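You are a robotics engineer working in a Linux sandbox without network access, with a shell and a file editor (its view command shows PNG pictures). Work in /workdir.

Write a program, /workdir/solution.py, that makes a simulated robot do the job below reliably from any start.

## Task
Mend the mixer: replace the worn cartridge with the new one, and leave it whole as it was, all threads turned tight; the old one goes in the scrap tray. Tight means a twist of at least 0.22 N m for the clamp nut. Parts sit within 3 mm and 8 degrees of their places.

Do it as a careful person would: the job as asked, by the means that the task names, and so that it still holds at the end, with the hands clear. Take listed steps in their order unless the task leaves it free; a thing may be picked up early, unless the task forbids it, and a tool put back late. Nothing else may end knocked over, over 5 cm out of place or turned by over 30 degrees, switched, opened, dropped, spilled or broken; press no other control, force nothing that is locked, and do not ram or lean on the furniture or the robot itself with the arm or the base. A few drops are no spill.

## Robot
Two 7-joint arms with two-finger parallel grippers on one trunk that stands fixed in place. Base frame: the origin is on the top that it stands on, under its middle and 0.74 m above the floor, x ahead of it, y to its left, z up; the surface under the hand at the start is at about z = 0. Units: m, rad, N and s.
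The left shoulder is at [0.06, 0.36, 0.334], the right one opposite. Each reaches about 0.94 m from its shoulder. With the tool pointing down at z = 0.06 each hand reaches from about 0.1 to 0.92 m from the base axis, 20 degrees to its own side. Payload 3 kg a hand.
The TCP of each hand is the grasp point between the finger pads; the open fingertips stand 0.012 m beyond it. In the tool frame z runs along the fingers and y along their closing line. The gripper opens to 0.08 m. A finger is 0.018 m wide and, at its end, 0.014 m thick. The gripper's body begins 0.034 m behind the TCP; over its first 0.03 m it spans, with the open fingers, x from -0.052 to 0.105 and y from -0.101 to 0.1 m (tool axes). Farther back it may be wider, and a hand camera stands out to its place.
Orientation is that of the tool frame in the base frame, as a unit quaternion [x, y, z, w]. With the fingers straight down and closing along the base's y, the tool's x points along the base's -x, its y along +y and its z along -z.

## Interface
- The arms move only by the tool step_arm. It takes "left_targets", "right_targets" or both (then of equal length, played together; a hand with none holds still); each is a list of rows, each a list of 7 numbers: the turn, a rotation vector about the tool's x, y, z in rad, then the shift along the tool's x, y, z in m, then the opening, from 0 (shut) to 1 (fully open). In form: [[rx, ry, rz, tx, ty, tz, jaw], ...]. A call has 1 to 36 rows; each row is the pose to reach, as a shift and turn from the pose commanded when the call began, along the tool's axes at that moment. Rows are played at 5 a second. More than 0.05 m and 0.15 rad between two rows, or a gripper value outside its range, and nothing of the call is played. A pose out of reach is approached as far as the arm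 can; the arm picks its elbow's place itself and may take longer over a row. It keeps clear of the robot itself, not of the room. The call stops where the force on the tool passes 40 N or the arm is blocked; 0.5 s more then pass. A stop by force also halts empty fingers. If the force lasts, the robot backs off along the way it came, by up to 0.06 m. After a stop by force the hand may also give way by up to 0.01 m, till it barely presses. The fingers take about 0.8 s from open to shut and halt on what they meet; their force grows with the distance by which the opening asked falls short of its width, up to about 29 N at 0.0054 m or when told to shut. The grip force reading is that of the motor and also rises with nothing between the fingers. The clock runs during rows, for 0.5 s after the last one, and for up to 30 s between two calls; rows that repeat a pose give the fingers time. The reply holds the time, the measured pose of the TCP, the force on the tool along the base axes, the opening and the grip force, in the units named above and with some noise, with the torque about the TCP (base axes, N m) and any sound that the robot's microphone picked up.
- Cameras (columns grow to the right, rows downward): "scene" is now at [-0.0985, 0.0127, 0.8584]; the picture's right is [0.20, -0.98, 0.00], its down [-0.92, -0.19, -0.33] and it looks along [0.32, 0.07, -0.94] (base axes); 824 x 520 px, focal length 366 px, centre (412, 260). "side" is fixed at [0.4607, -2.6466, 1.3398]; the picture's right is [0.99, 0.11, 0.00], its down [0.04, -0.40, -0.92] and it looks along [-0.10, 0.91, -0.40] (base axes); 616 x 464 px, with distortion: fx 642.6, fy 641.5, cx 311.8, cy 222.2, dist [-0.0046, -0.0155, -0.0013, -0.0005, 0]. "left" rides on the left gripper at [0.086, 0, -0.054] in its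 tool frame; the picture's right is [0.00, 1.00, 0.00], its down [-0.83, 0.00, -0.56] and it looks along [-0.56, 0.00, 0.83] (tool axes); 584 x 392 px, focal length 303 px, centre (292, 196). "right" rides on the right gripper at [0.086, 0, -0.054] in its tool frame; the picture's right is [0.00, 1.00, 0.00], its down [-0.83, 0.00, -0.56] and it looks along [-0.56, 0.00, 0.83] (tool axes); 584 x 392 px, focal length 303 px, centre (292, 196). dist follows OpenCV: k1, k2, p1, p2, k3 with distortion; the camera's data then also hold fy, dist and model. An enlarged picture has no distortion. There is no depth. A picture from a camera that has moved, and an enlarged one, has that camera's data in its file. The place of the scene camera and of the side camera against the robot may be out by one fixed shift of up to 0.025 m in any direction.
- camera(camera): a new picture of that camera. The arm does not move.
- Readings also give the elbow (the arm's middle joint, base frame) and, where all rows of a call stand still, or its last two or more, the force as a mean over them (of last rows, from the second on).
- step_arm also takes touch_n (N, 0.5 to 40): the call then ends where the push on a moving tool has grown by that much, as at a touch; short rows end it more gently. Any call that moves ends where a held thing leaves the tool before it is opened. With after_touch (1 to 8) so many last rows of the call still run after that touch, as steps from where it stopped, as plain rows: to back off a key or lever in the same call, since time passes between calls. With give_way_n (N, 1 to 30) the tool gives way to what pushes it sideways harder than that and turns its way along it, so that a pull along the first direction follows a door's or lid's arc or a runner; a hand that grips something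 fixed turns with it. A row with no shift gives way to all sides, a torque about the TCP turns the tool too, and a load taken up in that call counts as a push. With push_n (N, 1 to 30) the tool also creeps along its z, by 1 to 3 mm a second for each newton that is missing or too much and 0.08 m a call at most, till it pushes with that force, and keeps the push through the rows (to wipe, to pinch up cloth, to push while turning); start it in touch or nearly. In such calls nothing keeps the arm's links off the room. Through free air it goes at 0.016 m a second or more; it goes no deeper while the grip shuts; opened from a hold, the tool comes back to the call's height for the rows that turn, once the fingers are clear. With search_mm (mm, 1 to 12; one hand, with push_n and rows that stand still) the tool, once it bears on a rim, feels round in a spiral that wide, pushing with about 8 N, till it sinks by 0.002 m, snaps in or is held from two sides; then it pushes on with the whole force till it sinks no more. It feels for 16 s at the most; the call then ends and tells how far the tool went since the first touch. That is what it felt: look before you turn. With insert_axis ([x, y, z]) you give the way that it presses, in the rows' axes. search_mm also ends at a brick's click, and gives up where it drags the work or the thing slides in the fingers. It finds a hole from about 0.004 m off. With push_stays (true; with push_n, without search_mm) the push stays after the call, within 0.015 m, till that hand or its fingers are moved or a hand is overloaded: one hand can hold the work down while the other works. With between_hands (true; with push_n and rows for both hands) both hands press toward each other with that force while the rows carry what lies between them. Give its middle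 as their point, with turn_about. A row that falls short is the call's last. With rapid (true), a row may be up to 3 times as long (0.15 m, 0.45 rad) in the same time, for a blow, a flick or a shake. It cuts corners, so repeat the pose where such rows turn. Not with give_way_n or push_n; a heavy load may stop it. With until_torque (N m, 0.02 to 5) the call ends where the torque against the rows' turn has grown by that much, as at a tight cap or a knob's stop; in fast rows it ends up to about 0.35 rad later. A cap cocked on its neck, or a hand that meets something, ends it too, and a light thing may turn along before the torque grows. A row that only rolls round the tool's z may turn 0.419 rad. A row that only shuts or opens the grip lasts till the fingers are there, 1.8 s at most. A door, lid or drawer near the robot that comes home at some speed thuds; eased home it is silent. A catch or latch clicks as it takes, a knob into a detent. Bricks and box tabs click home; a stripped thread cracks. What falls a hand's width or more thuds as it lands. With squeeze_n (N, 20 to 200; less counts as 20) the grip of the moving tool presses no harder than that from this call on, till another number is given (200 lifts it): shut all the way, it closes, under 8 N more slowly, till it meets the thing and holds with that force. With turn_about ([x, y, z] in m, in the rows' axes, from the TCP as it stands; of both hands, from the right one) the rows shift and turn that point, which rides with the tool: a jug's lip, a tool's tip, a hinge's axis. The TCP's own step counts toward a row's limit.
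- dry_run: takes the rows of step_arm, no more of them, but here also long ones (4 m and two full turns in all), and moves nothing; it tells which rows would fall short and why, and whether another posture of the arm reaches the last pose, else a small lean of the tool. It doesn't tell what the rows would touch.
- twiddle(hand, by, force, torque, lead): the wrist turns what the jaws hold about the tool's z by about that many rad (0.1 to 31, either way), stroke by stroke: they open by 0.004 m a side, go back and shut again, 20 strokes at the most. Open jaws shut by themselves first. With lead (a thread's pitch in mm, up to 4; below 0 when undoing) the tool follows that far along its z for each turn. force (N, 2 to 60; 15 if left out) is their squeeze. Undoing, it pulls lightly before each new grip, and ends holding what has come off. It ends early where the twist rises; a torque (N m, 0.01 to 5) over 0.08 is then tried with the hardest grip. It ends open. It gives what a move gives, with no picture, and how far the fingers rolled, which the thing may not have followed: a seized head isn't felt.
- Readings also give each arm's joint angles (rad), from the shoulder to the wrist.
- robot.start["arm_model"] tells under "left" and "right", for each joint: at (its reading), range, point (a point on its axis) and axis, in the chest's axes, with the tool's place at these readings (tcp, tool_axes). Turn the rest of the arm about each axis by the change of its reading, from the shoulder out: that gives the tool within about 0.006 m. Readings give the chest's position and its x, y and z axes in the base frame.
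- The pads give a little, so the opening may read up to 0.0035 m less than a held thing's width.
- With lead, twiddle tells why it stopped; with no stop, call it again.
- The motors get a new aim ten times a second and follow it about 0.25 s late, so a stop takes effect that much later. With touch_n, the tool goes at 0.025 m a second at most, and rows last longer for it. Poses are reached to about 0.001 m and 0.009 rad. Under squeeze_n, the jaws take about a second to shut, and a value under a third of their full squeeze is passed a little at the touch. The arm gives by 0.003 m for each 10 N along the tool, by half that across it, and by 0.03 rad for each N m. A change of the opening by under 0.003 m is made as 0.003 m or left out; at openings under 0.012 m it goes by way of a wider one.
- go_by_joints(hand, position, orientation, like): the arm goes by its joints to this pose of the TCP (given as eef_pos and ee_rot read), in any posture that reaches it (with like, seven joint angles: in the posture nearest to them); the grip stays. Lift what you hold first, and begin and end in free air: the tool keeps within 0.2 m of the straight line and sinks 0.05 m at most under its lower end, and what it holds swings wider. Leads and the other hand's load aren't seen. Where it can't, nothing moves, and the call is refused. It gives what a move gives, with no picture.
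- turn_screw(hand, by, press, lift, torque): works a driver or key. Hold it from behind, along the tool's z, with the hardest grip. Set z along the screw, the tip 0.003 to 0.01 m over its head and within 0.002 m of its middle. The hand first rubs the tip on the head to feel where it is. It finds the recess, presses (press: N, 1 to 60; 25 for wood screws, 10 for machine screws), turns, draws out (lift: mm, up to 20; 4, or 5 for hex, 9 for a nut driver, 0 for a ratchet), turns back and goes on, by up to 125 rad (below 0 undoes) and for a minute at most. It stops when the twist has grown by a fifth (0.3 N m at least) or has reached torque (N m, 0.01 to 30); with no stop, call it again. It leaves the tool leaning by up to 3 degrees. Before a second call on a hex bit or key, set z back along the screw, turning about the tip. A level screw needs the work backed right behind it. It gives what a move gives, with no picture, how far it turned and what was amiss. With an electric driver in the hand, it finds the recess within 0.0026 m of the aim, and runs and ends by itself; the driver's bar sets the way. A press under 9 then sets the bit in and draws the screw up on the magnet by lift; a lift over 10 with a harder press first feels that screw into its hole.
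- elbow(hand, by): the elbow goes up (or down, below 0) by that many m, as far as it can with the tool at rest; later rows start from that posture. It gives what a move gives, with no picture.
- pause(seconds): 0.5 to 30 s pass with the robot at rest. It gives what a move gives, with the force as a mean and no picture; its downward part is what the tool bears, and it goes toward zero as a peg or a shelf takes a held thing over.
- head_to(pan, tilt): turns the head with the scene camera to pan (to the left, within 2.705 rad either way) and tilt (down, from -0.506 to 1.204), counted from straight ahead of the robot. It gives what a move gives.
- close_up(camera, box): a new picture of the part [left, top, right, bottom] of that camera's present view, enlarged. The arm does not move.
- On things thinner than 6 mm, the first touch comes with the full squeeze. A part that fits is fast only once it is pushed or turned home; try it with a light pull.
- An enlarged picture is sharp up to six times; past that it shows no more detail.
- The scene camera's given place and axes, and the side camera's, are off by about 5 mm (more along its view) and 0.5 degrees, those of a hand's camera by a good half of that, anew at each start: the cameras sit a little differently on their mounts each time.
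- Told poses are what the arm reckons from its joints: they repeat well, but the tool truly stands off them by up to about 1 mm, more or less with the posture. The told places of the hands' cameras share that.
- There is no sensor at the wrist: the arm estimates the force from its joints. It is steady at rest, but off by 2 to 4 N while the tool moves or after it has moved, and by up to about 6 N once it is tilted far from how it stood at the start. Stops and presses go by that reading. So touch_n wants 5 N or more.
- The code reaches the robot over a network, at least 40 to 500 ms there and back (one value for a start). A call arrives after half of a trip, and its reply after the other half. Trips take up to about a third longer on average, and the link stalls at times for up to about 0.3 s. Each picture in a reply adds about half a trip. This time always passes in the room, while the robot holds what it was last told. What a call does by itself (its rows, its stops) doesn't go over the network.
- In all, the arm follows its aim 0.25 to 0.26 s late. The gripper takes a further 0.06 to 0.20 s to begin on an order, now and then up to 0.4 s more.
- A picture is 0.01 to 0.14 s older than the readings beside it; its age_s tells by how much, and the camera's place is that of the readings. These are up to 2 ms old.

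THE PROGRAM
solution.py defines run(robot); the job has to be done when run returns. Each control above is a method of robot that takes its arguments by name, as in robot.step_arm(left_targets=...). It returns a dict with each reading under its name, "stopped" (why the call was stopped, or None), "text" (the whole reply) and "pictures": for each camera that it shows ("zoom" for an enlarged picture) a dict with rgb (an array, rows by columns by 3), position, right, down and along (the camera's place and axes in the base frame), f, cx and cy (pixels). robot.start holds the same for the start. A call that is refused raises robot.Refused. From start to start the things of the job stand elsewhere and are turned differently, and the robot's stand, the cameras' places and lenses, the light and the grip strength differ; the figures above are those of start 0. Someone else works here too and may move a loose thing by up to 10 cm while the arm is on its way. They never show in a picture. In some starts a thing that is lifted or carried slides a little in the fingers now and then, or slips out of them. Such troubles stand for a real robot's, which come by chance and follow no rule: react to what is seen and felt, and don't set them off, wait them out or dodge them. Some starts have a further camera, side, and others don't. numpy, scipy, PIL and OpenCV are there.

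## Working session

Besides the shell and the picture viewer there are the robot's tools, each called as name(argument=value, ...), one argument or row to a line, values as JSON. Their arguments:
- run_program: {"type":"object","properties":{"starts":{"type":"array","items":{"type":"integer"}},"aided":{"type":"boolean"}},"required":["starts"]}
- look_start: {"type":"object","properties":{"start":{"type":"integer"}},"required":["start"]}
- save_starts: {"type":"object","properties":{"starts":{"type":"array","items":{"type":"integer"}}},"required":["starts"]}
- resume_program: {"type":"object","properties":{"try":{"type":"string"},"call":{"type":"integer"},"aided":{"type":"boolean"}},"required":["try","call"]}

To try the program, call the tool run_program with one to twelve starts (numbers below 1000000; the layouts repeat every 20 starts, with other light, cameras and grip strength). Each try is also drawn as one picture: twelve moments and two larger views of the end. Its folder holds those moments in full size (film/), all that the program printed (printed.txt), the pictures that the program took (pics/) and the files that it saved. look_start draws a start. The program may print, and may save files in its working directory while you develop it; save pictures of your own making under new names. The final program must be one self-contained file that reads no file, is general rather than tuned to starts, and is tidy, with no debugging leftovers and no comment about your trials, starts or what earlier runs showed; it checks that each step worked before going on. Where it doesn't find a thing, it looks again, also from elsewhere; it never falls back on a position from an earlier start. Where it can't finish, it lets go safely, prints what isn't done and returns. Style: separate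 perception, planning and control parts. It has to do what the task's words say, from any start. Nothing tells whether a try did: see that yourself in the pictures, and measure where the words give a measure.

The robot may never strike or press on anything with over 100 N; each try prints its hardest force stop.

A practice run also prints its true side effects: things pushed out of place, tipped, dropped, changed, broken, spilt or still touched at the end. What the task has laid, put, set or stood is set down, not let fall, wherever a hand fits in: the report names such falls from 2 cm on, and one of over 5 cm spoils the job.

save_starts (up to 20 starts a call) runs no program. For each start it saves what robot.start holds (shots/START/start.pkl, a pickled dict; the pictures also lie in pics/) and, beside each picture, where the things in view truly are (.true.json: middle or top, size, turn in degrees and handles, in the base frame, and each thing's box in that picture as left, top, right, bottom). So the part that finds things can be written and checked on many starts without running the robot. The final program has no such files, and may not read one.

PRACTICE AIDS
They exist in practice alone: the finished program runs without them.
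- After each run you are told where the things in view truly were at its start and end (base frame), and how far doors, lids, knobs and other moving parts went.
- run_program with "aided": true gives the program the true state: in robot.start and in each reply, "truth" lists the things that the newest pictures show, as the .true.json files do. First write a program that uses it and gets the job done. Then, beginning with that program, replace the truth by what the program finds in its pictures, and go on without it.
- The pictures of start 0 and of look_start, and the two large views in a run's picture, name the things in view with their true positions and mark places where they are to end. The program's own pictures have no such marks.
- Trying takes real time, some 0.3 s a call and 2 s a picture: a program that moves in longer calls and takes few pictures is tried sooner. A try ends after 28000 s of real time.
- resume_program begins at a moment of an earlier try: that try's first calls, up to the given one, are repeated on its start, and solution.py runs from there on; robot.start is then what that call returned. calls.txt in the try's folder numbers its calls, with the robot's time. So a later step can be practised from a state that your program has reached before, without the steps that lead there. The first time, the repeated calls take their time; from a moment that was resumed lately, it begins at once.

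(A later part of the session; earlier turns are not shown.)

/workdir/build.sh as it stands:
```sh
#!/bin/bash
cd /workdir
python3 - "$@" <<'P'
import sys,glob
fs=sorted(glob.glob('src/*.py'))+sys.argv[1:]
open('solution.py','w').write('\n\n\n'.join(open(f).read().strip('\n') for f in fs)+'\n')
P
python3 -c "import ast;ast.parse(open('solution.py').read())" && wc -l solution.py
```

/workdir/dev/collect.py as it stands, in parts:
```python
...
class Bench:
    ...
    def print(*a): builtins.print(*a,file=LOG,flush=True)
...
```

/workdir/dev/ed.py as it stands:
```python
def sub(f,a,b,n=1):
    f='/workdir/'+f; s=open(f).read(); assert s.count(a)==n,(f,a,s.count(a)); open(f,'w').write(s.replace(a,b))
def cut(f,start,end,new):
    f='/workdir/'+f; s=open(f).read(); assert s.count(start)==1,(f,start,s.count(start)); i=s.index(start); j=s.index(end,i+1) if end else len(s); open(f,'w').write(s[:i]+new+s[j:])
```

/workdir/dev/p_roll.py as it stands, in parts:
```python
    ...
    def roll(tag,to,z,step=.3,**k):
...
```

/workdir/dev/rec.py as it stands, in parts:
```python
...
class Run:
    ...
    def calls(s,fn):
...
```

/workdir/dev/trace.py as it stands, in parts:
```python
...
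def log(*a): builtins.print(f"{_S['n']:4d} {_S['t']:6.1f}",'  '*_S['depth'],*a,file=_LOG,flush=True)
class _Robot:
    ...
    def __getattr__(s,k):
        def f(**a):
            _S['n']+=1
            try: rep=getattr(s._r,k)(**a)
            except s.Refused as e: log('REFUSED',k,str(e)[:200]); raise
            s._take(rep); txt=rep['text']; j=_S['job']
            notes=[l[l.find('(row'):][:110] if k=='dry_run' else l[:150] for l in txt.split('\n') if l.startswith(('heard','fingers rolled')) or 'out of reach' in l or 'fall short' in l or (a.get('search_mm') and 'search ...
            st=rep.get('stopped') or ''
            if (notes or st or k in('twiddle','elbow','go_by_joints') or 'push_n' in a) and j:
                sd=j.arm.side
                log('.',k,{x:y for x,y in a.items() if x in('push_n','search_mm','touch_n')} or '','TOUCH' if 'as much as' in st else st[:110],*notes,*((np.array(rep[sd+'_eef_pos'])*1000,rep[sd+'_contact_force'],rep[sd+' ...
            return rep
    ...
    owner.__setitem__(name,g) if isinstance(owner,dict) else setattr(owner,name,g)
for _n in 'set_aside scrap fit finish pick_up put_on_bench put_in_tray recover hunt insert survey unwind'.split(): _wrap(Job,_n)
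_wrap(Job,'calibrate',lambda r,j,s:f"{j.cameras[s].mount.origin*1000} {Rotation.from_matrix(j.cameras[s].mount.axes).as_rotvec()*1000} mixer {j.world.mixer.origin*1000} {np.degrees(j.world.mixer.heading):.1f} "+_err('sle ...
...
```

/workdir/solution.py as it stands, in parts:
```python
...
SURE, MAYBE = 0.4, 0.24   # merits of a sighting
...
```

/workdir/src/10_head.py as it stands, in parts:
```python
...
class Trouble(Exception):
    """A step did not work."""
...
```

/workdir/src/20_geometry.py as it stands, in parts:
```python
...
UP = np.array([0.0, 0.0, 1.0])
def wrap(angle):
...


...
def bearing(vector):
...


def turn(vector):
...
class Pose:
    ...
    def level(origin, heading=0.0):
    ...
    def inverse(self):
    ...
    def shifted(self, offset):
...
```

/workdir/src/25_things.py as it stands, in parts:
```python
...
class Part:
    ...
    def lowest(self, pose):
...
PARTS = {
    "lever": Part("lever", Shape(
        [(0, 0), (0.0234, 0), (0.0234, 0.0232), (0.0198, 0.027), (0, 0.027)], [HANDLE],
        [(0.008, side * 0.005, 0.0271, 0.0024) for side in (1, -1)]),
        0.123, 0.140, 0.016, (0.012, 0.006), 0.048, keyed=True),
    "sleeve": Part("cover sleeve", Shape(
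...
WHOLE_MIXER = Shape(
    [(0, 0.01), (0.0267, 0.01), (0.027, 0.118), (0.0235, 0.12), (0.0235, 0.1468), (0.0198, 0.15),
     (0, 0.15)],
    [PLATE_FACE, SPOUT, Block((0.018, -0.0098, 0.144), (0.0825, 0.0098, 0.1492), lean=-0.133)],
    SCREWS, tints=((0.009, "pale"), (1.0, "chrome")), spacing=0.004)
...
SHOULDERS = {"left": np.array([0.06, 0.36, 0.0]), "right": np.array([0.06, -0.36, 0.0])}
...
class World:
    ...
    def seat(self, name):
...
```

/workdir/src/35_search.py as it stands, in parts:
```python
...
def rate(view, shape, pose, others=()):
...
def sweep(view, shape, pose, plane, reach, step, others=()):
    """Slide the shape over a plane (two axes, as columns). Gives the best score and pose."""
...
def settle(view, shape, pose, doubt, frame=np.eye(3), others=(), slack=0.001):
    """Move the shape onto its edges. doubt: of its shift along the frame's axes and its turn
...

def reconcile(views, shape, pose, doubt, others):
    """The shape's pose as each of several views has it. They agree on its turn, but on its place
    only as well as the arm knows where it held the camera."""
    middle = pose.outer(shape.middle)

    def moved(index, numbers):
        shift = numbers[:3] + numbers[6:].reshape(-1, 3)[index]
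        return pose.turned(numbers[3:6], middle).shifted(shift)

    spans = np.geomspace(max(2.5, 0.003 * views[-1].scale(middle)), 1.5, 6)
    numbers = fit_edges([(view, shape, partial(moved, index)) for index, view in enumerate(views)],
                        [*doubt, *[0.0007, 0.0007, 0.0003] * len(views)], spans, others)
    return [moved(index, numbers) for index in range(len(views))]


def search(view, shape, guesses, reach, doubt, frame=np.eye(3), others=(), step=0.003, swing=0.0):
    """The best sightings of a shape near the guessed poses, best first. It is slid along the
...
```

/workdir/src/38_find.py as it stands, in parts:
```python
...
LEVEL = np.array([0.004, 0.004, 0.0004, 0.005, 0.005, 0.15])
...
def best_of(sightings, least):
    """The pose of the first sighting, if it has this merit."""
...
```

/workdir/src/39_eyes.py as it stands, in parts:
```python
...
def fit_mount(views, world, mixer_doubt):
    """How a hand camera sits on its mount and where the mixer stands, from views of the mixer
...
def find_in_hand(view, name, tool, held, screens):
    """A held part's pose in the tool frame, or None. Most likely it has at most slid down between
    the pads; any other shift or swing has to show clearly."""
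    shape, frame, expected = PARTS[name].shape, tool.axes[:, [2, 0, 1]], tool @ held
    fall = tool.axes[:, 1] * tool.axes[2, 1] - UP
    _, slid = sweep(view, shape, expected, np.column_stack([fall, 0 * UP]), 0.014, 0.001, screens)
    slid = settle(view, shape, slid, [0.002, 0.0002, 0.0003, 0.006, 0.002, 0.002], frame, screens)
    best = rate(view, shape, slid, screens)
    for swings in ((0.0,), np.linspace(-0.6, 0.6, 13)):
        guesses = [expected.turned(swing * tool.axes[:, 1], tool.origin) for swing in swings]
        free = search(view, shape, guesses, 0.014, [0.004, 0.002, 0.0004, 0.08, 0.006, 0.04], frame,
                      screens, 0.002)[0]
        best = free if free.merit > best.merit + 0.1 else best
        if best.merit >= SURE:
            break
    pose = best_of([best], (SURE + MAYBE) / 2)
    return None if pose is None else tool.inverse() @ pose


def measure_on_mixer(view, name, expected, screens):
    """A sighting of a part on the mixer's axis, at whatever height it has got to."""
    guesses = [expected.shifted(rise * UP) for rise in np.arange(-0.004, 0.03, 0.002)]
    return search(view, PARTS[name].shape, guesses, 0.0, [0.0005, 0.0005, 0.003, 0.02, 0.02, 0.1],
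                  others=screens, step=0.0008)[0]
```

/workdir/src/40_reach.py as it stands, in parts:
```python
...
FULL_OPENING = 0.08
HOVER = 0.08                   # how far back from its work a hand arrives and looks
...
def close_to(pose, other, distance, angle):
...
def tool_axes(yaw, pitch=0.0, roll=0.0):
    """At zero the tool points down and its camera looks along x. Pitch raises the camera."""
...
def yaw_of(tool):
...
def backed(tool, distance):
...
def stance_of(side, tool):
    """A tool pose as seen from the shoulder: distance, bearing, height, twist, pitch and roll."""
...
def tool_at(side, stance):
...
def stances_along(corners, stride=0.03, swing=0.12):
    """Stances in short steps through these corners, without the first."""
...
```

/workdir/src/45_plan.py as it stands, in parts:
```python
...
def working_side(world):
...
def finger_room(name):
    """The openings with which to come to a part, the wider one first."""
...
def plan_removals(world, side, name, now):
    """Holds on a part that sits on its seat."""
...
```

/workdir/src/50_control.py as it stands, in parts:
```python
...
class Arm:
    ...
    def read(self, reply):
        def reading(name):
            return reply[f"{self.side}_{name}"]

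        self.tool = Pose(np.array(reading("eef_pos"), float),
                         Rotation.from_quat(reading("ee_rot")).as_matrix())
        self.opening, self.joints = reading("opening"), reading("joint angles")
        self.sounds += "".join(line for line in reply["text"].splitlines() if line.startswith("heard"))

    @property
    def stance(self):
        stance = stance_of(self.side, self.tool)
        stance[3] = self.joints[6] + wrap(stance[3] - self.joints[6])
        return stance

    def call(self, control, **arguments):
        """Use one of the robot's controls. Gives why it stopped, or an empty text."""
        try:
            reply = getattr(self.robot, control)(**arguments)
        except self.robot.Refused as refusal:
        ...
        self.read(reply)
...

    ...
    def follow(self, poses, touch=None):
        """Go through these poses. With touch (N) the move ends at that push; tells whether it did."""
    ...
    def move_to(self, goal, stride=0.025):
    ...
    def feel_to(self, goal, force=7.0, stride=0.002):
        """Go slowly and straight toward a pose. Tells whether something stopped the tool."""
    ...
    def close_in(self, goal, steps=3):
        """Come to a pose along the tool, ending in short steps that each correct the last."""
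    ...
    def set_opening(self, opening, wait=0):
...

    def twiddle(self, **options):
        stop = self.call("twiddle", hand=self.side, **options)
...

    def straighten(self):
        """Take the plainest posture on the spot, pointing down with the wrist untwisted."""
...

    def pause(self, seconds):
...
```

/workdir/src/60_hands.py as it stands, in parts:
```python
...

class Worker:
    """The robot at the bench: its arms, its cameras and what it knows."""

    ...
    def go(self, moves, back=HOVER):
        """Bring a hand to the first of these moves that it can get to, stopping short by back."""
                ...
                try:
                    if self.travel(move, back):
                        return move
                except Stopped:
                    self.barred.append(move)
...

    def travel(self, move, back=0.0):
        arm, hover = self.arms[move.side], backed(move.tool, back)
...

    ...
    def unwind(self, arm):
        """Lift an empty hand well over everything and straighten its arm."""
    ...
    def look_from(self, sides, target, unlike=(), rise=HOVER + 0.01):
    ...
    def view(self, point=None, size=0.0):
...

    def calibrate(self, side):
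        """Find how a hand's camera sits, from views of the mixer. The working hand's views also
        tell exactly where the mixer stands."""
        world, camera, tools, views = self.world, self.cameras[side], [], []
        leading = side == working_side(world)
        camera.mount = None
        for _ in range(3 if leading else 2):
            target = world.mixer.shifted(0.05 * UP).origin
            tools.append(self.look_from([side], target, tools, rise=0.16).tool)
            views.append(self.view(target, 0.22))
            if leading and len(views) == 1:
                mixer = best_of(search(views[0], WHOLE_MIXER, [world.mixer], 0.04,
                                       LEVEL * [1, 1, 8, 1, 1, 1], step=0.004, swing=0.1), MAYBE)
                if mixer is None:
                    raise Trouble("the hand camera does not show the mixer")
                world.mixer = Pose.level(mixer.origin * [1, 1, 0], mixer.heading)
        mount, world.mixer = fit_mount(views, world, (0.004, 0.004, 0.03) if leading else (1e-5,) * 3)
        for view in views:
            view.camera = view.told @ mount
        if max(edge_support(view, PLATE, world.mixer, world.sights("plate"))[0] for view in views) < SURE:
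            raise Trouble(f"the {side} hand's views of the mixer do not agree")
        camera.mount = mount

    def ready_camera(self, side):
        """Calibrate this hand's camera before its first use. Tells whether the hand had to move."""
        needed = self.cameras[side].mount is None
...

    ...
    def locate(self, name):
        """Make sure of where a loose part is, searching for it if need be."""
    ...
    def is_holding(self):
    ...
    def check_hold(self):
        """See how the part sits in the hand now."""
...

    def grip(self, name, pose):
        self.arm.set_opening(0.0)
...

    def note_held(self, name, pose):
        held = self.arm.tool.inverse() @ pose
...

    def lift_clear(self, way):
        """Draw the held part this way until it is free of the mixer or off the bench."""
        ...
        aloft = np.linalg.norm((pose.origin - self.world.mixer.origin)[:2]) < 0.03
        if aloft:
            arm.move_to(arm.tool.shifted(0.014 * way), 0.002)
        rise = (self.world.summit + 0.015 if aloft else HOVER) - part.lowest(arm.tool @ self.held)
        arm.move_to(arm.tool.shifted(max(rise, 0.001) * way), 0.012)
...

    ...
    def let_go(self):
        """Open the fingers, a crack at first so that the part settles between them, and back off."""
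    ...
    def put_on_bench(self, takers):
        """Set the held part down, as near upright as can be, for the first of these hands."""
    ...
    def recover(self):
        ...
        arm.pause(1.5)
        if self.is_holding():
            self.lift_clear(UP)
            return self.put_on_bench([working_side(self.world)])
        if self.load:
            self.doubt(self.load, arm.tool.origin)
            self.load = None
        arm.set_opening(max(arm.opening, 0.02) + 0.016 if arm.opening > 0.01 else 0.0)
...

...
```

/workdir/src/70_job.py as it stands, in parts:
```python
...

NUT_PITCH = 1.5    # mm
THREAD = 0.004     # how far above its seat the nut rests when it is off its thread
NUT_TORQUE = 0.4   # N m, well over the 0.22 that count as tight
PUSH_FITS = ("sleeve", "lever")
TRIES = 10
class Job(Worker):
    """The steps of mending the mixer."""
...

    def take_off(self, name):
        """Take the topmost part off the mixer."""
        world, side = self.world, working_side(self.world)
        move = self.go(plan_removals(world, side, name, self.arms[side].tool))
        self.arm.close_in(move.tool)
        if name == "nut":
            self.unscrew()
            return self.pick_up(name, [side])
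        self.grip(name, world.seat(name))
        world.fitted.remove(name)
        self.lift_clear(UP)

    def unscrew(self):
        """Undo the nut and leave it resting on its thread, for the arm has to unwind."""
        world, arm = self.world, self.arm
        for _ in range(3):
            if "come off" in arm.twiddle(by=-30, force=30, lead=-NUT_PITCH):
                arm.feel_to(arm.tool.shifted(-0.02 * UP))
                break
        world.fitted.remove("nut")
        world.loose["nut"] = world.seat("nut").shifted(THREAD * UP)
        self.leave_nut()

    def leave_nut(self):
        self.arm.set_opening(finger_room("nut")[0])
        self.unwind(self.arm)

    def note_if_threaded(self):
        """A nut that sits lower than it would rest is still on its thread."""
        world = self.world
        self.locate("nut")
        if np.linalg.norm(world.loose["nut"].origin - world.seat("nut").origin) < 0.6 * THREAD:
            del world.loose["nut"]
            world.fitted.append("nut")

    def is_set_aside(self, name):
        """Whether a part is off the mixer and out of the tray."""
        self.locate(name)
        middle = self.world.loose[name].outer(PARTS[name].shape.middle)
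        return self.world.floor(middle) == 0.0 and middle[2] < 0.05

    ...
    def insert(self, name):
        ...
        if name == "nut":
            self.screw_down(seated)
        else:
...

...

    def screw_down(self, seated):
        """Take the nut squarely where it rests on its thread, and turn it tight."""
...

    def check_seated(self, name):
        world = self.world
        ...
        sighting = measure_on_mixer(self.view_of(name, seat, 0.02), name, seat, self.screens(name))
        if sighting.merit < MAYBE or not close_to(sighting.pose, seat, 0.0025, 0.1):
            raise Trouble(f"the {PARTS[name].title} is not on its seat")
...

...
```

```bash
cd /workdir && python3 - <<'E'
import sys; sys.path.insert(0,'dev')
from ed import *
# --- control
cut('src/50_control.py','    def twiddle(self','    def straighten','''    def roll(self, angle, advance):
        """Turn about the tool's axis while going this far along it."""
        shares = np.arange(1, 19) / 18
        self.follow([self.tool @ Pose(share * advance * UP, turn(share * angle * UP))
                     for share in shares])

    def twiddle(self, **options):
        stop = self.call("twiddle", hand=self.side, **options)
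        self.jaw = min(1.0, self.opening / FULL_OPENING)
        return stop

''')
sub('src/50_control.py','''    def call(self, control''','''    @property
    def is_numb(self):
        """With the upper arm upright and turned about itself, forces are told poorly."""
        return abs(self.joints[1]) < 0.25 and abs(self.joints[2]) > 0.7

    def call(self, control''')
# --- hands
sub('src/60_hands.py','''                    if self.travel(move, back):
                        return move
''','''                    if self.arrive(move, back):
                        return move
''')
sub('src/60_hands.py','''    def travel(self, move, back=0.0):''','''    def arrive(self, move, back):
        """Travel there; an empty hand that is to work there comes anew if its arm is numb."""
        arrived = self.travel(move, back)
        if arrived and back and self.arm.is_numb and not self.load:
            self.unwind(self.arm)
            return self.travel(move, back)
        return arrived

    def travel(self, move, back=0.0):''')
cut('src/60_hands.py','    def calibrate(self','    def ready_camera','''    def calibrate(self, side):
        """Find how a hand's camera sits, from views of the mixer. The working hand's views also
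        tell exactly where the mixer stands."""
        world, camera, tools, views = self.world, self.cameras[side], [], []
        leading = side == working_side(world)
        camera.mount = None
        for _ in range(3):
            target = world.mixer.shifted(0.05 * UP).origin
            tools.append(self.look_from([side], target, tools, rise=0.16).tool)
            views.append(self.view(target, 0.22))
            if leading and len(views) == 1:
                mixer = best_of(search(views[0], WHOLE_MIXER, [world.mixer], 0.04,
                                       LEVEL * [1, 1, 8, 1, 1, 1], step=0.004, swing=0.1), MAYBE)
                if mixer is None:
                    raise Trouble("the hand camera does not show the mixer")
                world.mixer = Pose.level(mixer.origin * [1, 1, 0], mixer.heading)
        doubt = (0.005, 0.005, 0.03) if leading else (0.001, 0.001, 0.003)
        mount, mixer, support = fit_mount(views, world, doubt)
        if support < (0.55 if leading else SURE):
            raise Trouble(f"the {side} hand's views of the mixer do not agree")
        camera.mount = mount
        if leading:
            world.mixer = mixer

''')
sub('src/60_hands.py','''        if self.is_holding():
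            self.lift_clear(UP)
            return self.put_on_bench([working_side(self.world)])
''','''        if self.is_holding():
            if self.comes_free(35.0):
                self.lift_clear(UP)
                return self.put_on_bench([working_side(self.world)])
            return self.let_go()
''')
sub('src/60_hands.py','''    def lift_clear(self, way):''','''    def comes_free(self, force):
        """Whether what is in the fingers follows them up under a pull of no more than this."""
        return not self.arm.feel_to(self.arm.tool.shifted(0.014 * UP), force)

    def lift_clear(self, way):''')
cut('src/60_hands.py','        if aloft:\n            arm.move_to(arm.tool.shifted(0.014','        rise = (self.world.summit','')
# --- job
cut('src/70_job.py','    def take_off(self','    def is_set_aside','''    def take_off(self, name):
        """Take the topmost part off the mixer."""
        world, side = self.world, working_side(self.world)
        move = self.go(plan_removals(world, side, name, self.arms[side].tool))
        if name == "nut":
            self.arm.close_in(move.tool.shifted(THREAD * UP))
            self.unscrew()
        else:
            self.arm.close_in(move.tool)
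            self.grip(name, world.seat(name))
            if not self.comes_free(PULL):
                self.load = None
                raise Trouble(f"the {PARTS[name].title} does not come off")
        world.fitted.remove(name)
        self.lift_clear(UP)

    def wind_up(self, stroke):
        """Turn the open hand round the nut to where a stroke of this angle begins. Short strokes
        about the wrist's middle leave the arm's posture as it is."""
        arm, part = self.arm, PARTS["nut"]
        place = self.world.seat("nut").origin + (THREAD + part.grip) * UP
        start = Pose(place, tool_axes(bearing(place - SHOULDERS[arm.side]) + stroke / 2))
        arm.set_opening(part.width + 0.012)
        stance = stance_of(arm.side, start)
        arm.travel([tool_at(arm.side, step) for step in stances_along([arm.stance, stance])])
        arm.close_in(start, steps=0)

    def unscrew(self):
        """Undo the nut stroke by stroke, until it follows a light pull."""
        arm = self.arm
        for _ in range(STROKES):
            self.wind_up(-STROKE)
            self.close_on("nut")
            arm.roll(-STROKE, -STROKE / (2 * np.pi) * NUT_PITCH)
            held = arm.tool.inverse() @ self.world.seat("nut").shifted(THREAD * UP)
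            if self.comes_free(14.0):
                return self.note_held("nut", arm.tool @ held)
        raise Trouble("the clamp nut does not come off its thread")

    def note_if_threaded(self):
        """A nut that has dropped back on its thread may have caught in it."""
        world = self.world
        self.locate("nut")
        nut, resting = world.loose["nut"], world.seat("nut").shifted(THREAD / 2 * UP)
        if np.linalg.norm(nut.origin - resting.origin) < THREAD and nut.tilt < 0.1:
            del world.loose["nut"]
            world.fitted.append("nut")

''')
cut('src/70_job.py','    def screw_down(self','    def check_seated','''    def screw_down(self):
        """Turn the nut, which rests on its thread, until two strokes running end at the torque."""
        arm, tight = self.arm, 0
        self.load = None
        self.world.fitted.append("nut")
        for _ in range(STROKES):
            self.wind_up(STROKE)
            stop = arm.twiddle(by=STROKE, force=30, lead=1000 * NUT_PITCH, torque=NUT_TORQUE)
            tight = tight + 1 if "torque asked for" in stop else 0
            if tight == 2:
                arm.set_opening(finger_room("nut")[0])
                return arm.move_to(backed(arm.tool, HOVER), 0.015)
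        raise Trouble("the clamp nut does not get tight")

''')
sub('src/70_job.py','self.screw_down(seated)','self.screw_down()')
cut('src/70_job.py','NUT_PITCH = 1.5','PUSH_FITS','''NUT_PITCH = 0.0015
THREAD = 0.004             # how far above its seat the nut rests when it is off its thread
NUT_TORQUE = 0.4           # N m, well over the 0.22 that count as tight
STROKE, STROKES = 2.4, 16  # the angle of one stroke on the nut, and how many are tried
''')
sub('src/70_job.py','self.comes_free(PULL)','self.comes_free(FIRM_PULL)')
sub('src/60_hands.py','self.comes_free(35.0)','self.comes_free(FIRM_PULL)')
sub('src/60_hands.py','class Worker:','FIRM_PULL = 35.0   # N, more than any push fit holds\n\n\nclass Worker:')
cut('src/60_hands.py','    def grip(self','    def note_held','''    def close_on(self, name):
        self.arm.set_opening(0.0)
        if abs(self.arm.opening - PARTS[name].width) > 0.005:
            raise Trouble(f"the fingers did not close on the {PARTS[name].title}")

    def grip(self, name, pose):
        self.close_on(name)
        self.note_held(name, pose)

''')
E
grep -n "def lift_clear" -A14 src/60_hands.py; W=170 ./lg 022_start17 | grep -v dry_run | grep -B12 -A16 '!!' | head -120
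```

```text
250:    def lift_clear(self, way):
251-        """Draw the held part this way until it is free of the mixer or off the bench."""
252-        part, arm = PARTS[self.load], self.arm
253-        pose = arm.tool @ self.held
254-        aloft = np.linalg.norm((pose.origin - self.world.mixer.origin)[:2]) < 0.03
255-        rise = (self.world.summit + 0.015 if aloft else HOVER) - part.lowest(arm.tool @ self.held)
256-        arm.move_to(arm.tool.shifted(max(rise, 0.001) * way), 0.012)
257-        self.check_hold()
258-
259-    def pick_up(self, name, takers, to_fit=False):
260-        world = self.world
261-        for _ in range(5):
262-            self.locate(name)
263-            pose = world.loose[name]
264-            move = self.go(plan_grasps(world, name, takers, to_fit))
 170 374.5 > fit ring
 170 374.5 > pick_up ring
 172 379.5 = go right [ 339.1 -100.8 14.6] twist,pitch,roll [ 1. 0. -0.]
 173 379.5 = find_again ring m0.68(0.68,1.00,1.00) at[ 339. -100.4 0.1] tilt 0 ERR[-0. -0.4 0.1] (true tilt 0)
 180 389.2 = find_in_hand m0.53(0.53,1.00,1.00)
 180 389.2 = check_hold ring [-1.5 -0.3 16.1] lean 0.5 o 0.0369 at[339.7 -99.1 79.3] tilt 1 ERR[ 0.7 -0.1 -0.7] (true tilt 0)
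 180 389.2 > insert ring
 182 393.3 = go right [280.4 148.9 169.6] twist,pitch,roll [27. -0. 0.]
 183 393.3 = find_in_hand m0.56(0.56,1.00,0.99)
 183 393.3 = check_hold ring [-1.2 -0.4 15.6] lean 0.5 o 0.0369 at[280.4 149.6 152.3] tilt 0 ERR[ 0.4 -0.4 -0.7] (true tilt 1)
 187 400.9 . step_arm {'touch_n': 7.0} TOUCH [281.3 149.2 114.8] [-1.3, -1.1, 0.4] 
 190 404.3 = measure_on_mixer ring m0.57 at[280.6 148.6 102.2] tilt 0 ERR[-1.4 -1.4 2.2] (true tilt 0)
 190 404.3 !! fit the pressure ring is not on its seat
 190 404.3 > recover
 192 407.8 > fit ring
 192 407.8 > pick_up ring
 192 407.8 > inspect ring [282.5 149.8 104.2]
 194 409.6 = go right [282.5 149.8 248.5] twist,pitch,roll [21. -0. 0.]
 195 409.6 = examine ring 1 m0.68 at[280.3 148.1 103.1] tilt 3 ERR[-1.7 -1.9 3.1] (true tilt 0)
 197 415.2 = go right [280.5 148.3 218.1] twist,pitch,roll [-68. -0. 0.]
 198 415.2 = examine ring 2 m0.36 at[283.3 148.5 102.9] tilt 2 ERR[ 1.3 -1.5 2.9] (true tilt 0)
 201 423.3 = go right [283.2 148.6 217.9] twist,pitch,roll [89. -0. 0.]
 202 423.3 = examine ring 3 m0.59 at[281. 149.7 100.6] tilt 1 ERR[-1. -0.3 0.6] (true tilt 0)
 202 423.3 = inspect at[281.5 149.3 100.6] tilt 1 ERR[-0.5 -0.7 0.6] (true tilt 0)
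 204 429.4 = go right [281.2 149.5 115.1] twist,pitch,roll [-0. 0. -1.]
 205 429.4 = find_again ring m0.51(0.51,0.98,0.75) at[281.6 148.9 100.7] tilt 1 ERR[-0.4 -1.1 0.7] (true tilt 0)
 213 441.3 = find_in_hand m0.46(0.46,1.00,1.00)
 213 441.3 = check_hold ring [-2.1 0.1 16.4] lean -0.3 o 0.0369 at[282.4 150.3 152.5] tilt 1 ERR[ 0.4 0.3 -0.5] (true tilt 0)
 213 441.3 > insert ring
 215 442.9 = go right [281.1 147.8 169.9] twist,pitch,roll [-4. 0. -0.]
 216 442.9 = find_in_hand m0.47(0.47,1.00,1.00)
 216 442.9 = check_hold ring [-0.4 0. 15.6] lean 0.2 o 0.0369 at[282. 149. 155.2] tilt 0 ERR[-0. -1. 1.2] (true tilt 2)
 220 450.7 . step_arm {'touch_n': 7.0} TOUCH [281.9 149.2 116. ] [-2.6, -1.1, -0.9] 
 223 454.1 = measure_on_mixer ring m0.58 at[281.5 148.7 101.4] tilt 0 ERR[-0.5 -1.3 1.4] (true tilt 0)
 223 454.1 > fit nut
 223 454.1 > pick_up nut
 225 457.9 = go right [160.2 40. 14.5] twist,pitch,roll [-23. 0. 0.]
 226 457.9 = find_again nut m0.54(0.54,0.88,1.00) at[160. 40. -0.1] tilt 0 ERR[-0. -1. -0.1] (true tilt 0)
 231 465.7 !! pick_up the fingers did not close on the clamp nut
 231 465.7 > recover
 234 470.9 > fit nut
 234 470.9 > pick_up nut
 234 470.9 > inspect nut [160.2 40. 11. ]
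 236 473.5 = go right [160.2 40. 106. ] twist,pitch,roll [ 8. -0. 0.]
 237 473.5 = examine nut 1 m0.02 at[179.5 72.4 22.2] tilt 69 ERR[ 64.5 103.4 22.2] (true tilt 0)
 237 473.5 = inspect None
 237 473.5 > hunt nut [160.2 40. 11. ]
 239 478.0 = go right [160.2 40. 240. ] twist,pitch,roll [ 8. -0. 0.]
 240 478.0 = find_anywhere nut m0.72 [115. -32. 0.] t0 | m0.17 [279. 143. 95.] t15 | m0.11 [509. 214. 24.] t90 TRUE [0.115, -0.031, 0.011] 0
 240 478.0 > inspect nut [114.7 -32.4 11. ]
 242 485.1 = go right [114.7 -32.4 106. ] twist,pitch,roll [-77. -0. 0.]
 243 485.1 = examine nut 1 m0.57 at[114.9 -31.6 -0.1] tilt 0 ERR[-0.1 -0.6 -0.1] (true tilt 0)
 243 485.1 = inspect at[114.9 -31.6 -0.1] tilt 0 ERR[-0.1 -0.6 -0.1] (true tilt 0)
 245 487.5 = go right [114.8 -31.6 14.4] twist,pitch,roll [-77. 0. 0.]
 246 487.5 = find_again nut m0.49(0.51,0.74,1.00) at[114.8 -31.7 -0.2] tilt 0 ERR[-0.2 -0.7 -0.2] (true tilt 0)
```

```bash
cd /workdir && python3 - <<'E'
import sys; sys.path.insert(0,'dev')
from ed import *
cut('src/60_hands.py','    def comes_free(self','    def pick_up','''    def comes_free(self, force, way=UP):
        """Whether what is in the fingers follows them under a pull of no more than this."""
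        return not self.arm.feel_to(self.arm.tool.shifted(0.014 * way), force)

    def lift_clear(self, way=UP):
        """Draw the held part this way until it is free of the mixer or off the bench."""
        part, arm = PARTS[self.load], self.arm
        if not self.comes_free(FIRM_PULL, way):
            self.let_go()
            raise Trouble(f"the {part.title} does not come free")
        pose = arm.tool @ self.held
        aloft = np.linalg.norm((pose.origin - self.world.mixer.origin)[:2]) < 0.03
        rise = (self.world.summit + 0.015 if aloft else HOVER) - part.lowest(pose)
        arm.move_to(arm.tool.shifted(max(rise, 0.001) * way), 0.012)
        self.check_hold()

''')
sub('src/60_hands.py','''            if self.comes_free(FIRM_PULL):
                self.lift_clear(UP)
                return self.put_on_bench([working_side(self.world)])
            return self.let_go()
''','''            self.lift_clear()
            return self.put_on_bench([working_side(self.world)])
''')
sub('src/70_job.py','''            if not self.comes_free(FIRM_PULL):
                self.load = None
                raise Trouble(f"the {PARTS[name].title} does not come off")
''','')
sub('src/70_job.py','self.lift_clear(UP)','self.lift_clear()')
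sub('src/35_search.py','def reconcile(','''def slide(view, shape, pose, way, reach, doubt, frame=np.eye(3), others=()):
    """The sighting of a shape that can hardly have moved but along one line."""
    _, pose = sweep(view, shape, pose, np.column_stack([way, 0 * way]), reach, 0.001, others)
    return rate(view, shape, settle(view, shape, pose, doubt, frame, others), others)


def reconcile(''')
sub('src/39_eyes.py','''    _, slid = sweep(view, shape, expected, np.column_stack([fall, 0 * UP]), 0.014, 0.001, screens)
    slid = settle(view, shape, slid, [0.002, 0.0002, 0.0003, 0.006, 0.002, 0.002], frame, screens)
    best = rate(view, shape, slid, screens)
''','''    best = slide(view, shape, expected, fall, 0.014, [0.002, 0.0002, 0.0003, 0.006, 0.002, 0.002],
                 frame, screens)
''')
E
cat > dev/t_seat.py <<'E'
from rec import *
import collections
S=collections.defaultdict(list)
for d in sorted(glob.glob('/workdir/runs/'+sys.argv[1])):
  if '022_start13' in d: continue
  r=Run(os.path.basename(d))
  for n,a,truth in r.calls('measure_on_mixer'):
    v,name,seat,scr=a; s=measure_on_mixer(*a); sh=PARTS[name].shape
    s2=slide(v,sh,seat.shifted(.008*UP),UP,.012,[.0003,.0003,.002,.01,.01,.05],others=scr)
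    up=rate(v,sh,settle(v,sh,seat.shifted(.005*UP),[.0003,.0003,.0003,.01,.01,.05],others=scr),scr)
    S[name].append([s.merit*100,*(s.pose.origin-seat.origin)*1000,np.degrees(s.pose.tilt),s2.merit*100,*(s2.pose.origin-seat.origin)*1000,np.degrees(s2.pose.tilt),up.merit*100,np.degrees(wrap(s2.pose.heading-seat.heading))])
for k in S:
    m=np.array(S[k]); print(k,len(m)); print('  min',m.min(0)); print('  med',np.median(m,0)); print('  max',m.max(0))
E
cd dev; python3 t_seat.py '022_*'
```

```text
new 9
  min [59.8 -0.9 -0.5 -0.4  0.1 56.9 -0.3 -0.3 -1.1  0.  20.2 -0.7]
  med [63.7 -0.3 -0.1  0.3  0.3 60.1 -0.1  0.  -0.8  0.1 26.7  0. ]
  max [70.4  0.1  0.3  1.3  0.5 67.5  0.1  0.2  0.1  0.2 28.6  1.2]
ring 10
  min [44.3 -1.1 -1.3  0.2  0.1 29.8 -0.2 -0.1 -2.1  0.  12.3 -0. ]
  med [47.5 -0.4 -1.1  1.   0.4 36.1  0.  -0.  -0.8  0.1 13.   0. ]
  max [59.   0.2 -0.3  2.1  0.5 46.6  0.1  0.1  0.5  0.1 14.6  0. ]
nut 9
  min [52.9 -0.7 -0.9 -0.4  0.1 46.2 -0.2 -0.1 -1.4  0.  13.4 -0. ]
  med [57.  -0.4 -0.4  0.   0.3 54.1 -0.  -0.  -0.4  0.1 16.4  0. ]
  max [61.5 -0.  -0.2  1.1  0.5 61.1  0.   0.  -0.1  0.1 18.1  0. ]
sleeve 9
  min [54.1 -1.2 -1.2 -0.2  0.2 49.1 -0.2 -0.1 -0.6  0.1 12.5 -0. ]
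  med [59.7 -0.6 -1.   1.1  0.4 51.3 -0.1 -0.1 -0.2  0.2 13.2 -0. ]
  max [64.3 -0.4 -0.3  1.4  0.9 57.8  0.1  0.1  0.4  0.3 15.7  0. ]
lever 9
  min [59.8 -1.1 -0.2 -0.2  0.1 56.3 -0.1 -0.3 -0.5  0.1 16.9 -0.5]
  med [65.3 -0.9 -0.   1.5  0.3 61.4 -0.  -0.1 -0.   0.1 26.6 -0.1]
  max [73.  -0.1  0.2  2.2  0.8 69.8  0.   0.2  0.5  0.3 33.1  0.5]
```

```bash
cd /workdir && python3 - <<'E'
import sys; sys.path.insert(0,'dev')
from ed import *
cut('src/39_eyes.py','def measure_on_mixer',None,'''def measure_on_mixer(view, name, seat, screens):
    """A sighting of a part on the mixer's axis, at whatever height it has got to."""
    return slide(view, PARTS[name].shape, seat.shifted(0.012 * UP), UP, 0.016,
                 [0.0003, 0.0003, 0.002, 0.015, 0.015, 0.07], others=screens)
''')
sub('src/70_job.py','close_to(sighting.pose, seat, 0.0025, 0.1)','close_to(sighting.pose, seat, 0.003, 0.1)')
sub('dev/trace.py',"hunt insert survey unwind'","hunt insert survey unwind unscrew screw_down'")
E
cat > dev/p_torque.py <<'E'
_sd=Job.screw_down
def _probe(self):
    _sd(self); arm=self.arm; robot=arm.robot
    arm.move_to(arm.tool.shifted(-HOVER*UP)); self.wind_up(0.0); arm.set_opening(0.0,2)
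    y0=yaw_of(arm.tool)
    for way,n in ((-1,14),):
        for k in range(n):
            rep=robot.step_arm(right_targets=[[0,0,way*.02,0,0,0,0]]*3); arm.read(rep)
            log('probe',round(wrap(y0-yaw_of(arm.tool)),3),rep['right_wrist_torque'])
    arm.set_opening(.06,2); rep=robot.pause(seconds=1); log('open',rep['right_wrist_torque'])
    _sd(self); self.world.fitted.pop()
Job.screw_down=_probe
E
./build.sh dev/trace.py dev/p_torque.py
```

```text
2292 solution.py
```

run_program(
  starts=[7,13,1],
  aided=true,
)

```text
start 7: the program ran to its end; ended at 808 s after 424 calls; force stops 2, the hardest at 64 N; side effects: none; picture: runs/024_start7/film.png
truly, at the start (base frame, m): new cartridge middle [0.217, 0.182, 0.036], turned -145.0 degrees; cover sleeve middle [0.182, 0.0, 0.104], turned -90.0 degrees; mixer lever middle [0.152, 0.0, 0.139], turned -90.0 degrees; scrap tray top [0.159, -0.24, 0.004], turned -98.0 degrees; mixer leaflet middle [0.505, 0.009, 0.133], turned -84.0 degrees
truly, at the end (base frame, m): new cartridge middle [0.18, 0.0, 0.104], turned -90.0 degrees; cover sleeve middle [0.182, 0.0, 0.104], turned -84.0 degrees; mixer lever middle [0.152, 0.0, 0.139], turned -90.0 degrees; worn cartridge middle [0.146, -0.237, 0.04], turned -164.0 degrees
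trying again: the right hand was stopped: stopped in row 6 (right hand): the force on the tool passed its limit at 64 N (the readings are from after the stop); the commanded pose is now the measured one
The mixer is whole again, and the worn cartridge is in the scrap tray.
cpu 41 calls 424

start 13: the program ran to its end; ended at 832 s after 375 calls; force stops 0; side effects: none; picture: runs/024_start13/film.png
truly, at the start (base frame, m): new cartridge middle [0.333, 0.294, 0.036], turned 132.0 degrees; cover sleeve middle [0.282, 0.15, 0.104], turned -90.0 degrees; mixer lever middle [0.252, 0.15, 0.139], turned -90.0 degrees; scrap tray top [0.337, -0.115, 0.004], turned -117.0 degrees; mixer leaflet middle [0.554, 0.221, 0.133], turned -101.0 degrees; scrap tray middle [0.337, -0.115, 0.014], turned -117.0 degrees
truly, at the end (base frame, m): new cartridge middle [0.281, 0.15, 0.104], turned -90.0 degrees; cover sleeve middle [0.282, 0.15, 0.104], turned -68.0 degrees; mixer lever middle [0.252, 0.15, 0.139], turned -90.0 degrees; worn cartridge middle [0.336, -0.12, 0.04], turned -100.0 degrees; scrap tray top [0.337, -0.115, 0.004], turned -117.0 degrees; mixer leaflet middle [0.554, 0.221, 0.133], turned -101.0 degrees
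The mixer is whole again, and the worn cartridge is in the scrap tray.
cpu 27 calls 375

start 1: the program ran to its end; ended at 936 s after 439 calls; force stops 0; side effects: none; picture: runs/024_start1/film.png
truly, at the start (base frame, m): new cartridge middle [0.174, -0.03, 0.036], turned -22.0 degrees; cover sleeve middle [0.182, 0.1, 0.104], turned -90.0 degrees; mixer lever middle [0.152, 0.1, 0.139], turned -90.0 degrees; scrap tray top [0.101, -0.131, 0.004], turned -89.0 degrees; mixer leaflet middle [0.406, 0.104, 0.133], turned -101.0 degrees
truly, at the end (base frame, m): new cartridge middle [0.181, 0.1, 0.104], turned -90.0 degrees; clamp nut middle [0.182, 0.1, 0.103], turned -165.0 degrees; cover sleeve middle [0.46, 0.51, 0.016], turned 152.0 degrees; mixer lever middle [0.23, 0.237, 0.016], turned -85.0 degrees; worn cartridge middle [0.102, -0.13, 0.04], turned -155.0 degrees; scrap tray top [0.101, -0.131, 0.004], turned -89.0 degrees
trying again: a part slipped out of the right hand
trying again: no hand gets there
trying again: no hand gets there
trying again: no hand gets there
trying again: no hand gets there
trying again: no hand gets there
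trying again: no hand gets there
trying again: no hand gets there
trying again: no hand gets there
Stopped: no hand gets there. Not done: fit the cover sleeve; fit the lever; see that the worn cartridge is in the tray, and clear the hands
cpu 97 calls 439
```

```bash
cd /workdir && W=200 ./lg 024_start7 | grep -v dry_run | sed -n '/set_aside nut/,/set_aside ring/p' | head -50;  W=200 ./lg 024_start7 | grep -v dry_run | sed -n '/> screw_down/,/fit sleeve/p' | sed 's/fingers rolled/rolled/; s/the twist at the wrist rose to the torque asked for/TORQUE/'; grep -B8 -A6 '64 N' runs/024_start7/log.txt | cut -c1-220 | head -40
```

```text
 60 103.3 > set_aside nut
 62 106.5 = go right [181.8 0.6 106.5] twist,pitch,roll [21. -0. -0.]
 66 112.2 > unscrew
 71 119.6 . step_arm stopped in row 6 (right hand): the force on the tool passed its limit at 64 N (the readings are from after the [182.5 0.7 110.3] [5.5, 10.3, -17.3] 
 71 119.6 !! unscrew the right hand was stopped: stopped in row 6 (right hand): the force on the tool passed its limit at 64 N (the readings are from after the stop); the commanded pose is now the mea
 71 119.6 > recover
 72 120.2 . pause stopped (right hand): the force on the tool passed its limit at 56 N (the readings are from after the stop); t [182.5 0.7 110.3] [-3.1, -7.1, 15.5] 
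 74 123.9 > set_aside nut
 76 125.3 = go right [181.8 0.6 106.5] twist,pitch,roll [31. -0. 0.]
 80 131.0 > unscrew
 86 142.0 . step_arm {'touch_n': 14.0} TOUCH [182.2 0.3 110.7] [0.7, 2.3, 0.7] 
 93 156.3 . step_arm {'touch_n': 14.0} TOUCH [182.4 0.3 111.8] [3.0, 3.6, -1.1] 
 100 170.6 . step_arm {'touch_n': 14.0} TOUCH [182.5 0. 110.9] [4.0, 0.7, -0.5] 
 107 185.5 . step_arm {'touch_n': 14.0} TOUCH [181.9 0.6 111.1] [-1.2, -0.2, -0.3] 
 114 200.0 . step_arm {'touch_n': 14.0} TOUCH [182.4 0.1 110.7] [0.0, -2.8, -0.9] 
 121 214.5 . step_arm {'touch_n': 14.0} TOUCH [182.6 -0.2 111.1] [4.5, -1.1, 1.5] 
 128 228.8 . step_arm {'touch_n': 14.0} TOUCH [182.1 0.4 111.5] [1.3, -0.6, 0.8] 
 138 248.0 = find_in_hand m0.56(0.56,1.00,1.00)
 138 248.0 = check_hold nut [-2.4 0.2 16.6] lean 0.1 o 0.0482 at[178.8 2.1 153.4] tilt 0 ERR[-1.2 1.1 -0.6] (true tilt 1)
 138 248.0 > put_on_bench
 140 253.1 = go right [139.6 137.6 16.6] twist,pitch,roll [ 6. -0. 0.]
 141 253.1 = is_bare True
 142 253.1 = find_in_hand m0.51(0.51,1.00,1.00)
 142 253.1 = check_hold nut [-2.4 0.1 16.5] lean 0.1 o 0.0482 at[139.8 139.8 80. ] tilt 0 ERR[-0.2 1.8 -1. ] (true tilt 0)
 144 259.8 . step_arm {'touch_n': 7.0} TOUCH [139.8 138.3 15.3] [1.9, -0.7, -0.1] 
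 147 263.2 = find_again nut m0.52(0.52,0.92,1.00) at[139.8 139.2 -0.3] tilt 0 ERR[-0.2 0.2 -0.3] (true tilt 0)
 147 263.2 > set_aside ring
 303 520.6 > screw_down
 307 533.8 . twiddle rolled: 2.409 [182.4 0.6 109.8] [1.6, -0.4, 0.5] [0.756, 0.003, 0.485, 2.791, -0.01, 0.346, 1.206]
 311 548.8 . twiddle rolled: 2.409 [182. 0.5 109.2] [1.2, -0.4, 1.0] [0.74, 0.007, 0.503, 2.791, -0.021, 0.342, 1.213]
 315 563.7 . twiddle rolled: 2.409 [182.6 0.6 110.1] [1.3, -1.6, -0.5] [0.712, 0.005, 0.531, 2.789, 0.007, 0.349, 1.19]
 319 578.5 . twiddle rolled: 2.409 [182.9 0.7 111.1] [0.1, -0.5, -1.1] [0.681, 0.002, 0.56, 2.786, -0.007, 0.356, 1.196]
 323 593.4 . twiddle rolled: 2.409 [181.5 0.3 110.7] [2.0, -0.8, -0.1] [0.661, 0.002, 0.583, 2.789, 0.0, 0.353, 1.203]
 328 609.1 . twiddle rolled: 2.409 [182. 0.8 111.5] [2.4, -2.1, -1.4] [0.646, 0.002, 0.6, 2.784, 0.009, 0.365, 1.189]
 332 624.5 . twiddle rolled: 2.409 [182.3 0.6 109.8] [-0.4, -0.4, -1.8] [0.649, 0.007, 0.592, 2.789, -0.009, 0.346, 1.206]
 337 649.6 . twiddle TORQUE rolled: 1.833 [182.1 0.8 109.5] [0.5, -0.3, -1.7] [0.634, 0.007, 0.607, 2.791, -0.01, 0.342, 0.056]
 341 667.5 . twiddle TORQUE rolled: 0.017 [181.3 0.8 110.4] [0.3, -0.3, -1.5] [0.627, 0.003, 0.618, 2.787, -0.021, 0.353, -1.112]
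 349 680.4 probe -0.003 [0.1, -0.82, -0.56]
 350 681.6 probe -0.023 [0.17, 0.63, -0.32]
 351 682.8 probe -0.038 [0.02, -0.39, -0.76]
 352 683.9 probe -0.06 [0.0, -0.12, -0.74]
 353 685.1 probe -0.086 [0.28, 0.27, -0.41]
 354 686.3 probe -0.104 [0.3, 0.43, -0.44]
 355 687.4 probe -0.127 [0.19, -0.48, -0.59]
 356 688.6 probe -0.15 [0.42, 0.33, -0.39]
 357 689.8 probe -0.168 [0.47, 0.41, -0.21]
 358 691.0 probe -0.189 [0.34, -0.3, -0.46]
 359 692.2 probe -0.208 [0.42, 0.53, -0.01]
 360 693.4 probe -0.232 [0.4, 0.36, -0.2]
 361 694.5 probe -0.252 [0.14, 0.15, -0.4]
 362 695.7 probe -0.273 [0.45, 0.58, 0.06]
 364 698.6 open [0.35, 0.07, 0.01]
 364 698.6 > screw_down
 368 715.8 . twiddle TORQUE rolled: 0.017 [181.6 0.7 110.1] [2.0, -1.7, -1.5] [0.621, 0.005, 0.623, 2.789, -0.009, 0.349, -1.136]
 372 731.7 . twiddle TORQUE rolled: 0.017 [182.1 0.3 109.8] [-0.4, -2.2, -1.3] [0.62, 0.007, 0.621, 2.789, -0.016, 0.347, -1.134]
 375 735.1 = measure_on_mixer nut m0.61 at[181.8 0.5 91.9] tilt 0 ERR[-0.2 0.5 -0.1] (true tilt 0)
 375 735.1 > fit sleeve
  54   93.1      = is_bare True
  55   93.1      = find_in_hand m0.43(0.43,1.00,0.84)
  55   93.1      = check_hold sleeve [-0.2  0.1 18.5] lean 0.2 o 0.0546 at[319.6  79.9  80.6] tilt 0 ERR[-0.4  0.9 -0.4] (true tilt 0)
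  57   99.8      . step_arm {'touch_n': 7.0} TOUCH [319.7  79.6  17.8] [0.6, -0.5, 0.5] 
  60  103.3      = find_again sleeve m0.50(0.50,1.00,1.00) at[319.5  79.7   0.2] tilt 0 ERR[-0.5  0.7  0.2] (true tilt 0)
  60  103.3  > set_aside nut
  62  106.5    = go right [181.8   0.6 106.5] twist,pitch,roll [21. -0. -0.]
  66  112.2    > unscrew
  71  119.6      . step_arm  stopped in row 6 (right hand): the force on the tool passed its limit at 64 N (the readings are from after the [182.5   0.7 110.3] [5.5, 10.3, -17.3] 
  71  119.6      !! unscrew the right hand was stopped: stopped in row 6 (right hand): the force on the tool passed its limit at 64 N (the readings are from after the stop); the commanded pose is now the measured one
  71  119.6  > recover
  72  120.2    . pause  stopped (right hand): the force on the tool passed its limit at 56 N (the readings are from after the stop); t [182.5   0.7 110.3] [-3.1, -7.1, 15.5] 
  74  123.9  > set_aside nut
  76  125.3    = go right [181.8   0.6 106.5] twist,pitch,roll [31. -0.  0.]
  80  131.0    > unscrew
  86  142.0      . step_arm {'touch_n': 14.0} TOUCH [182.2   0.3 110.7] [0.7, 2.3, 0.7] 
```

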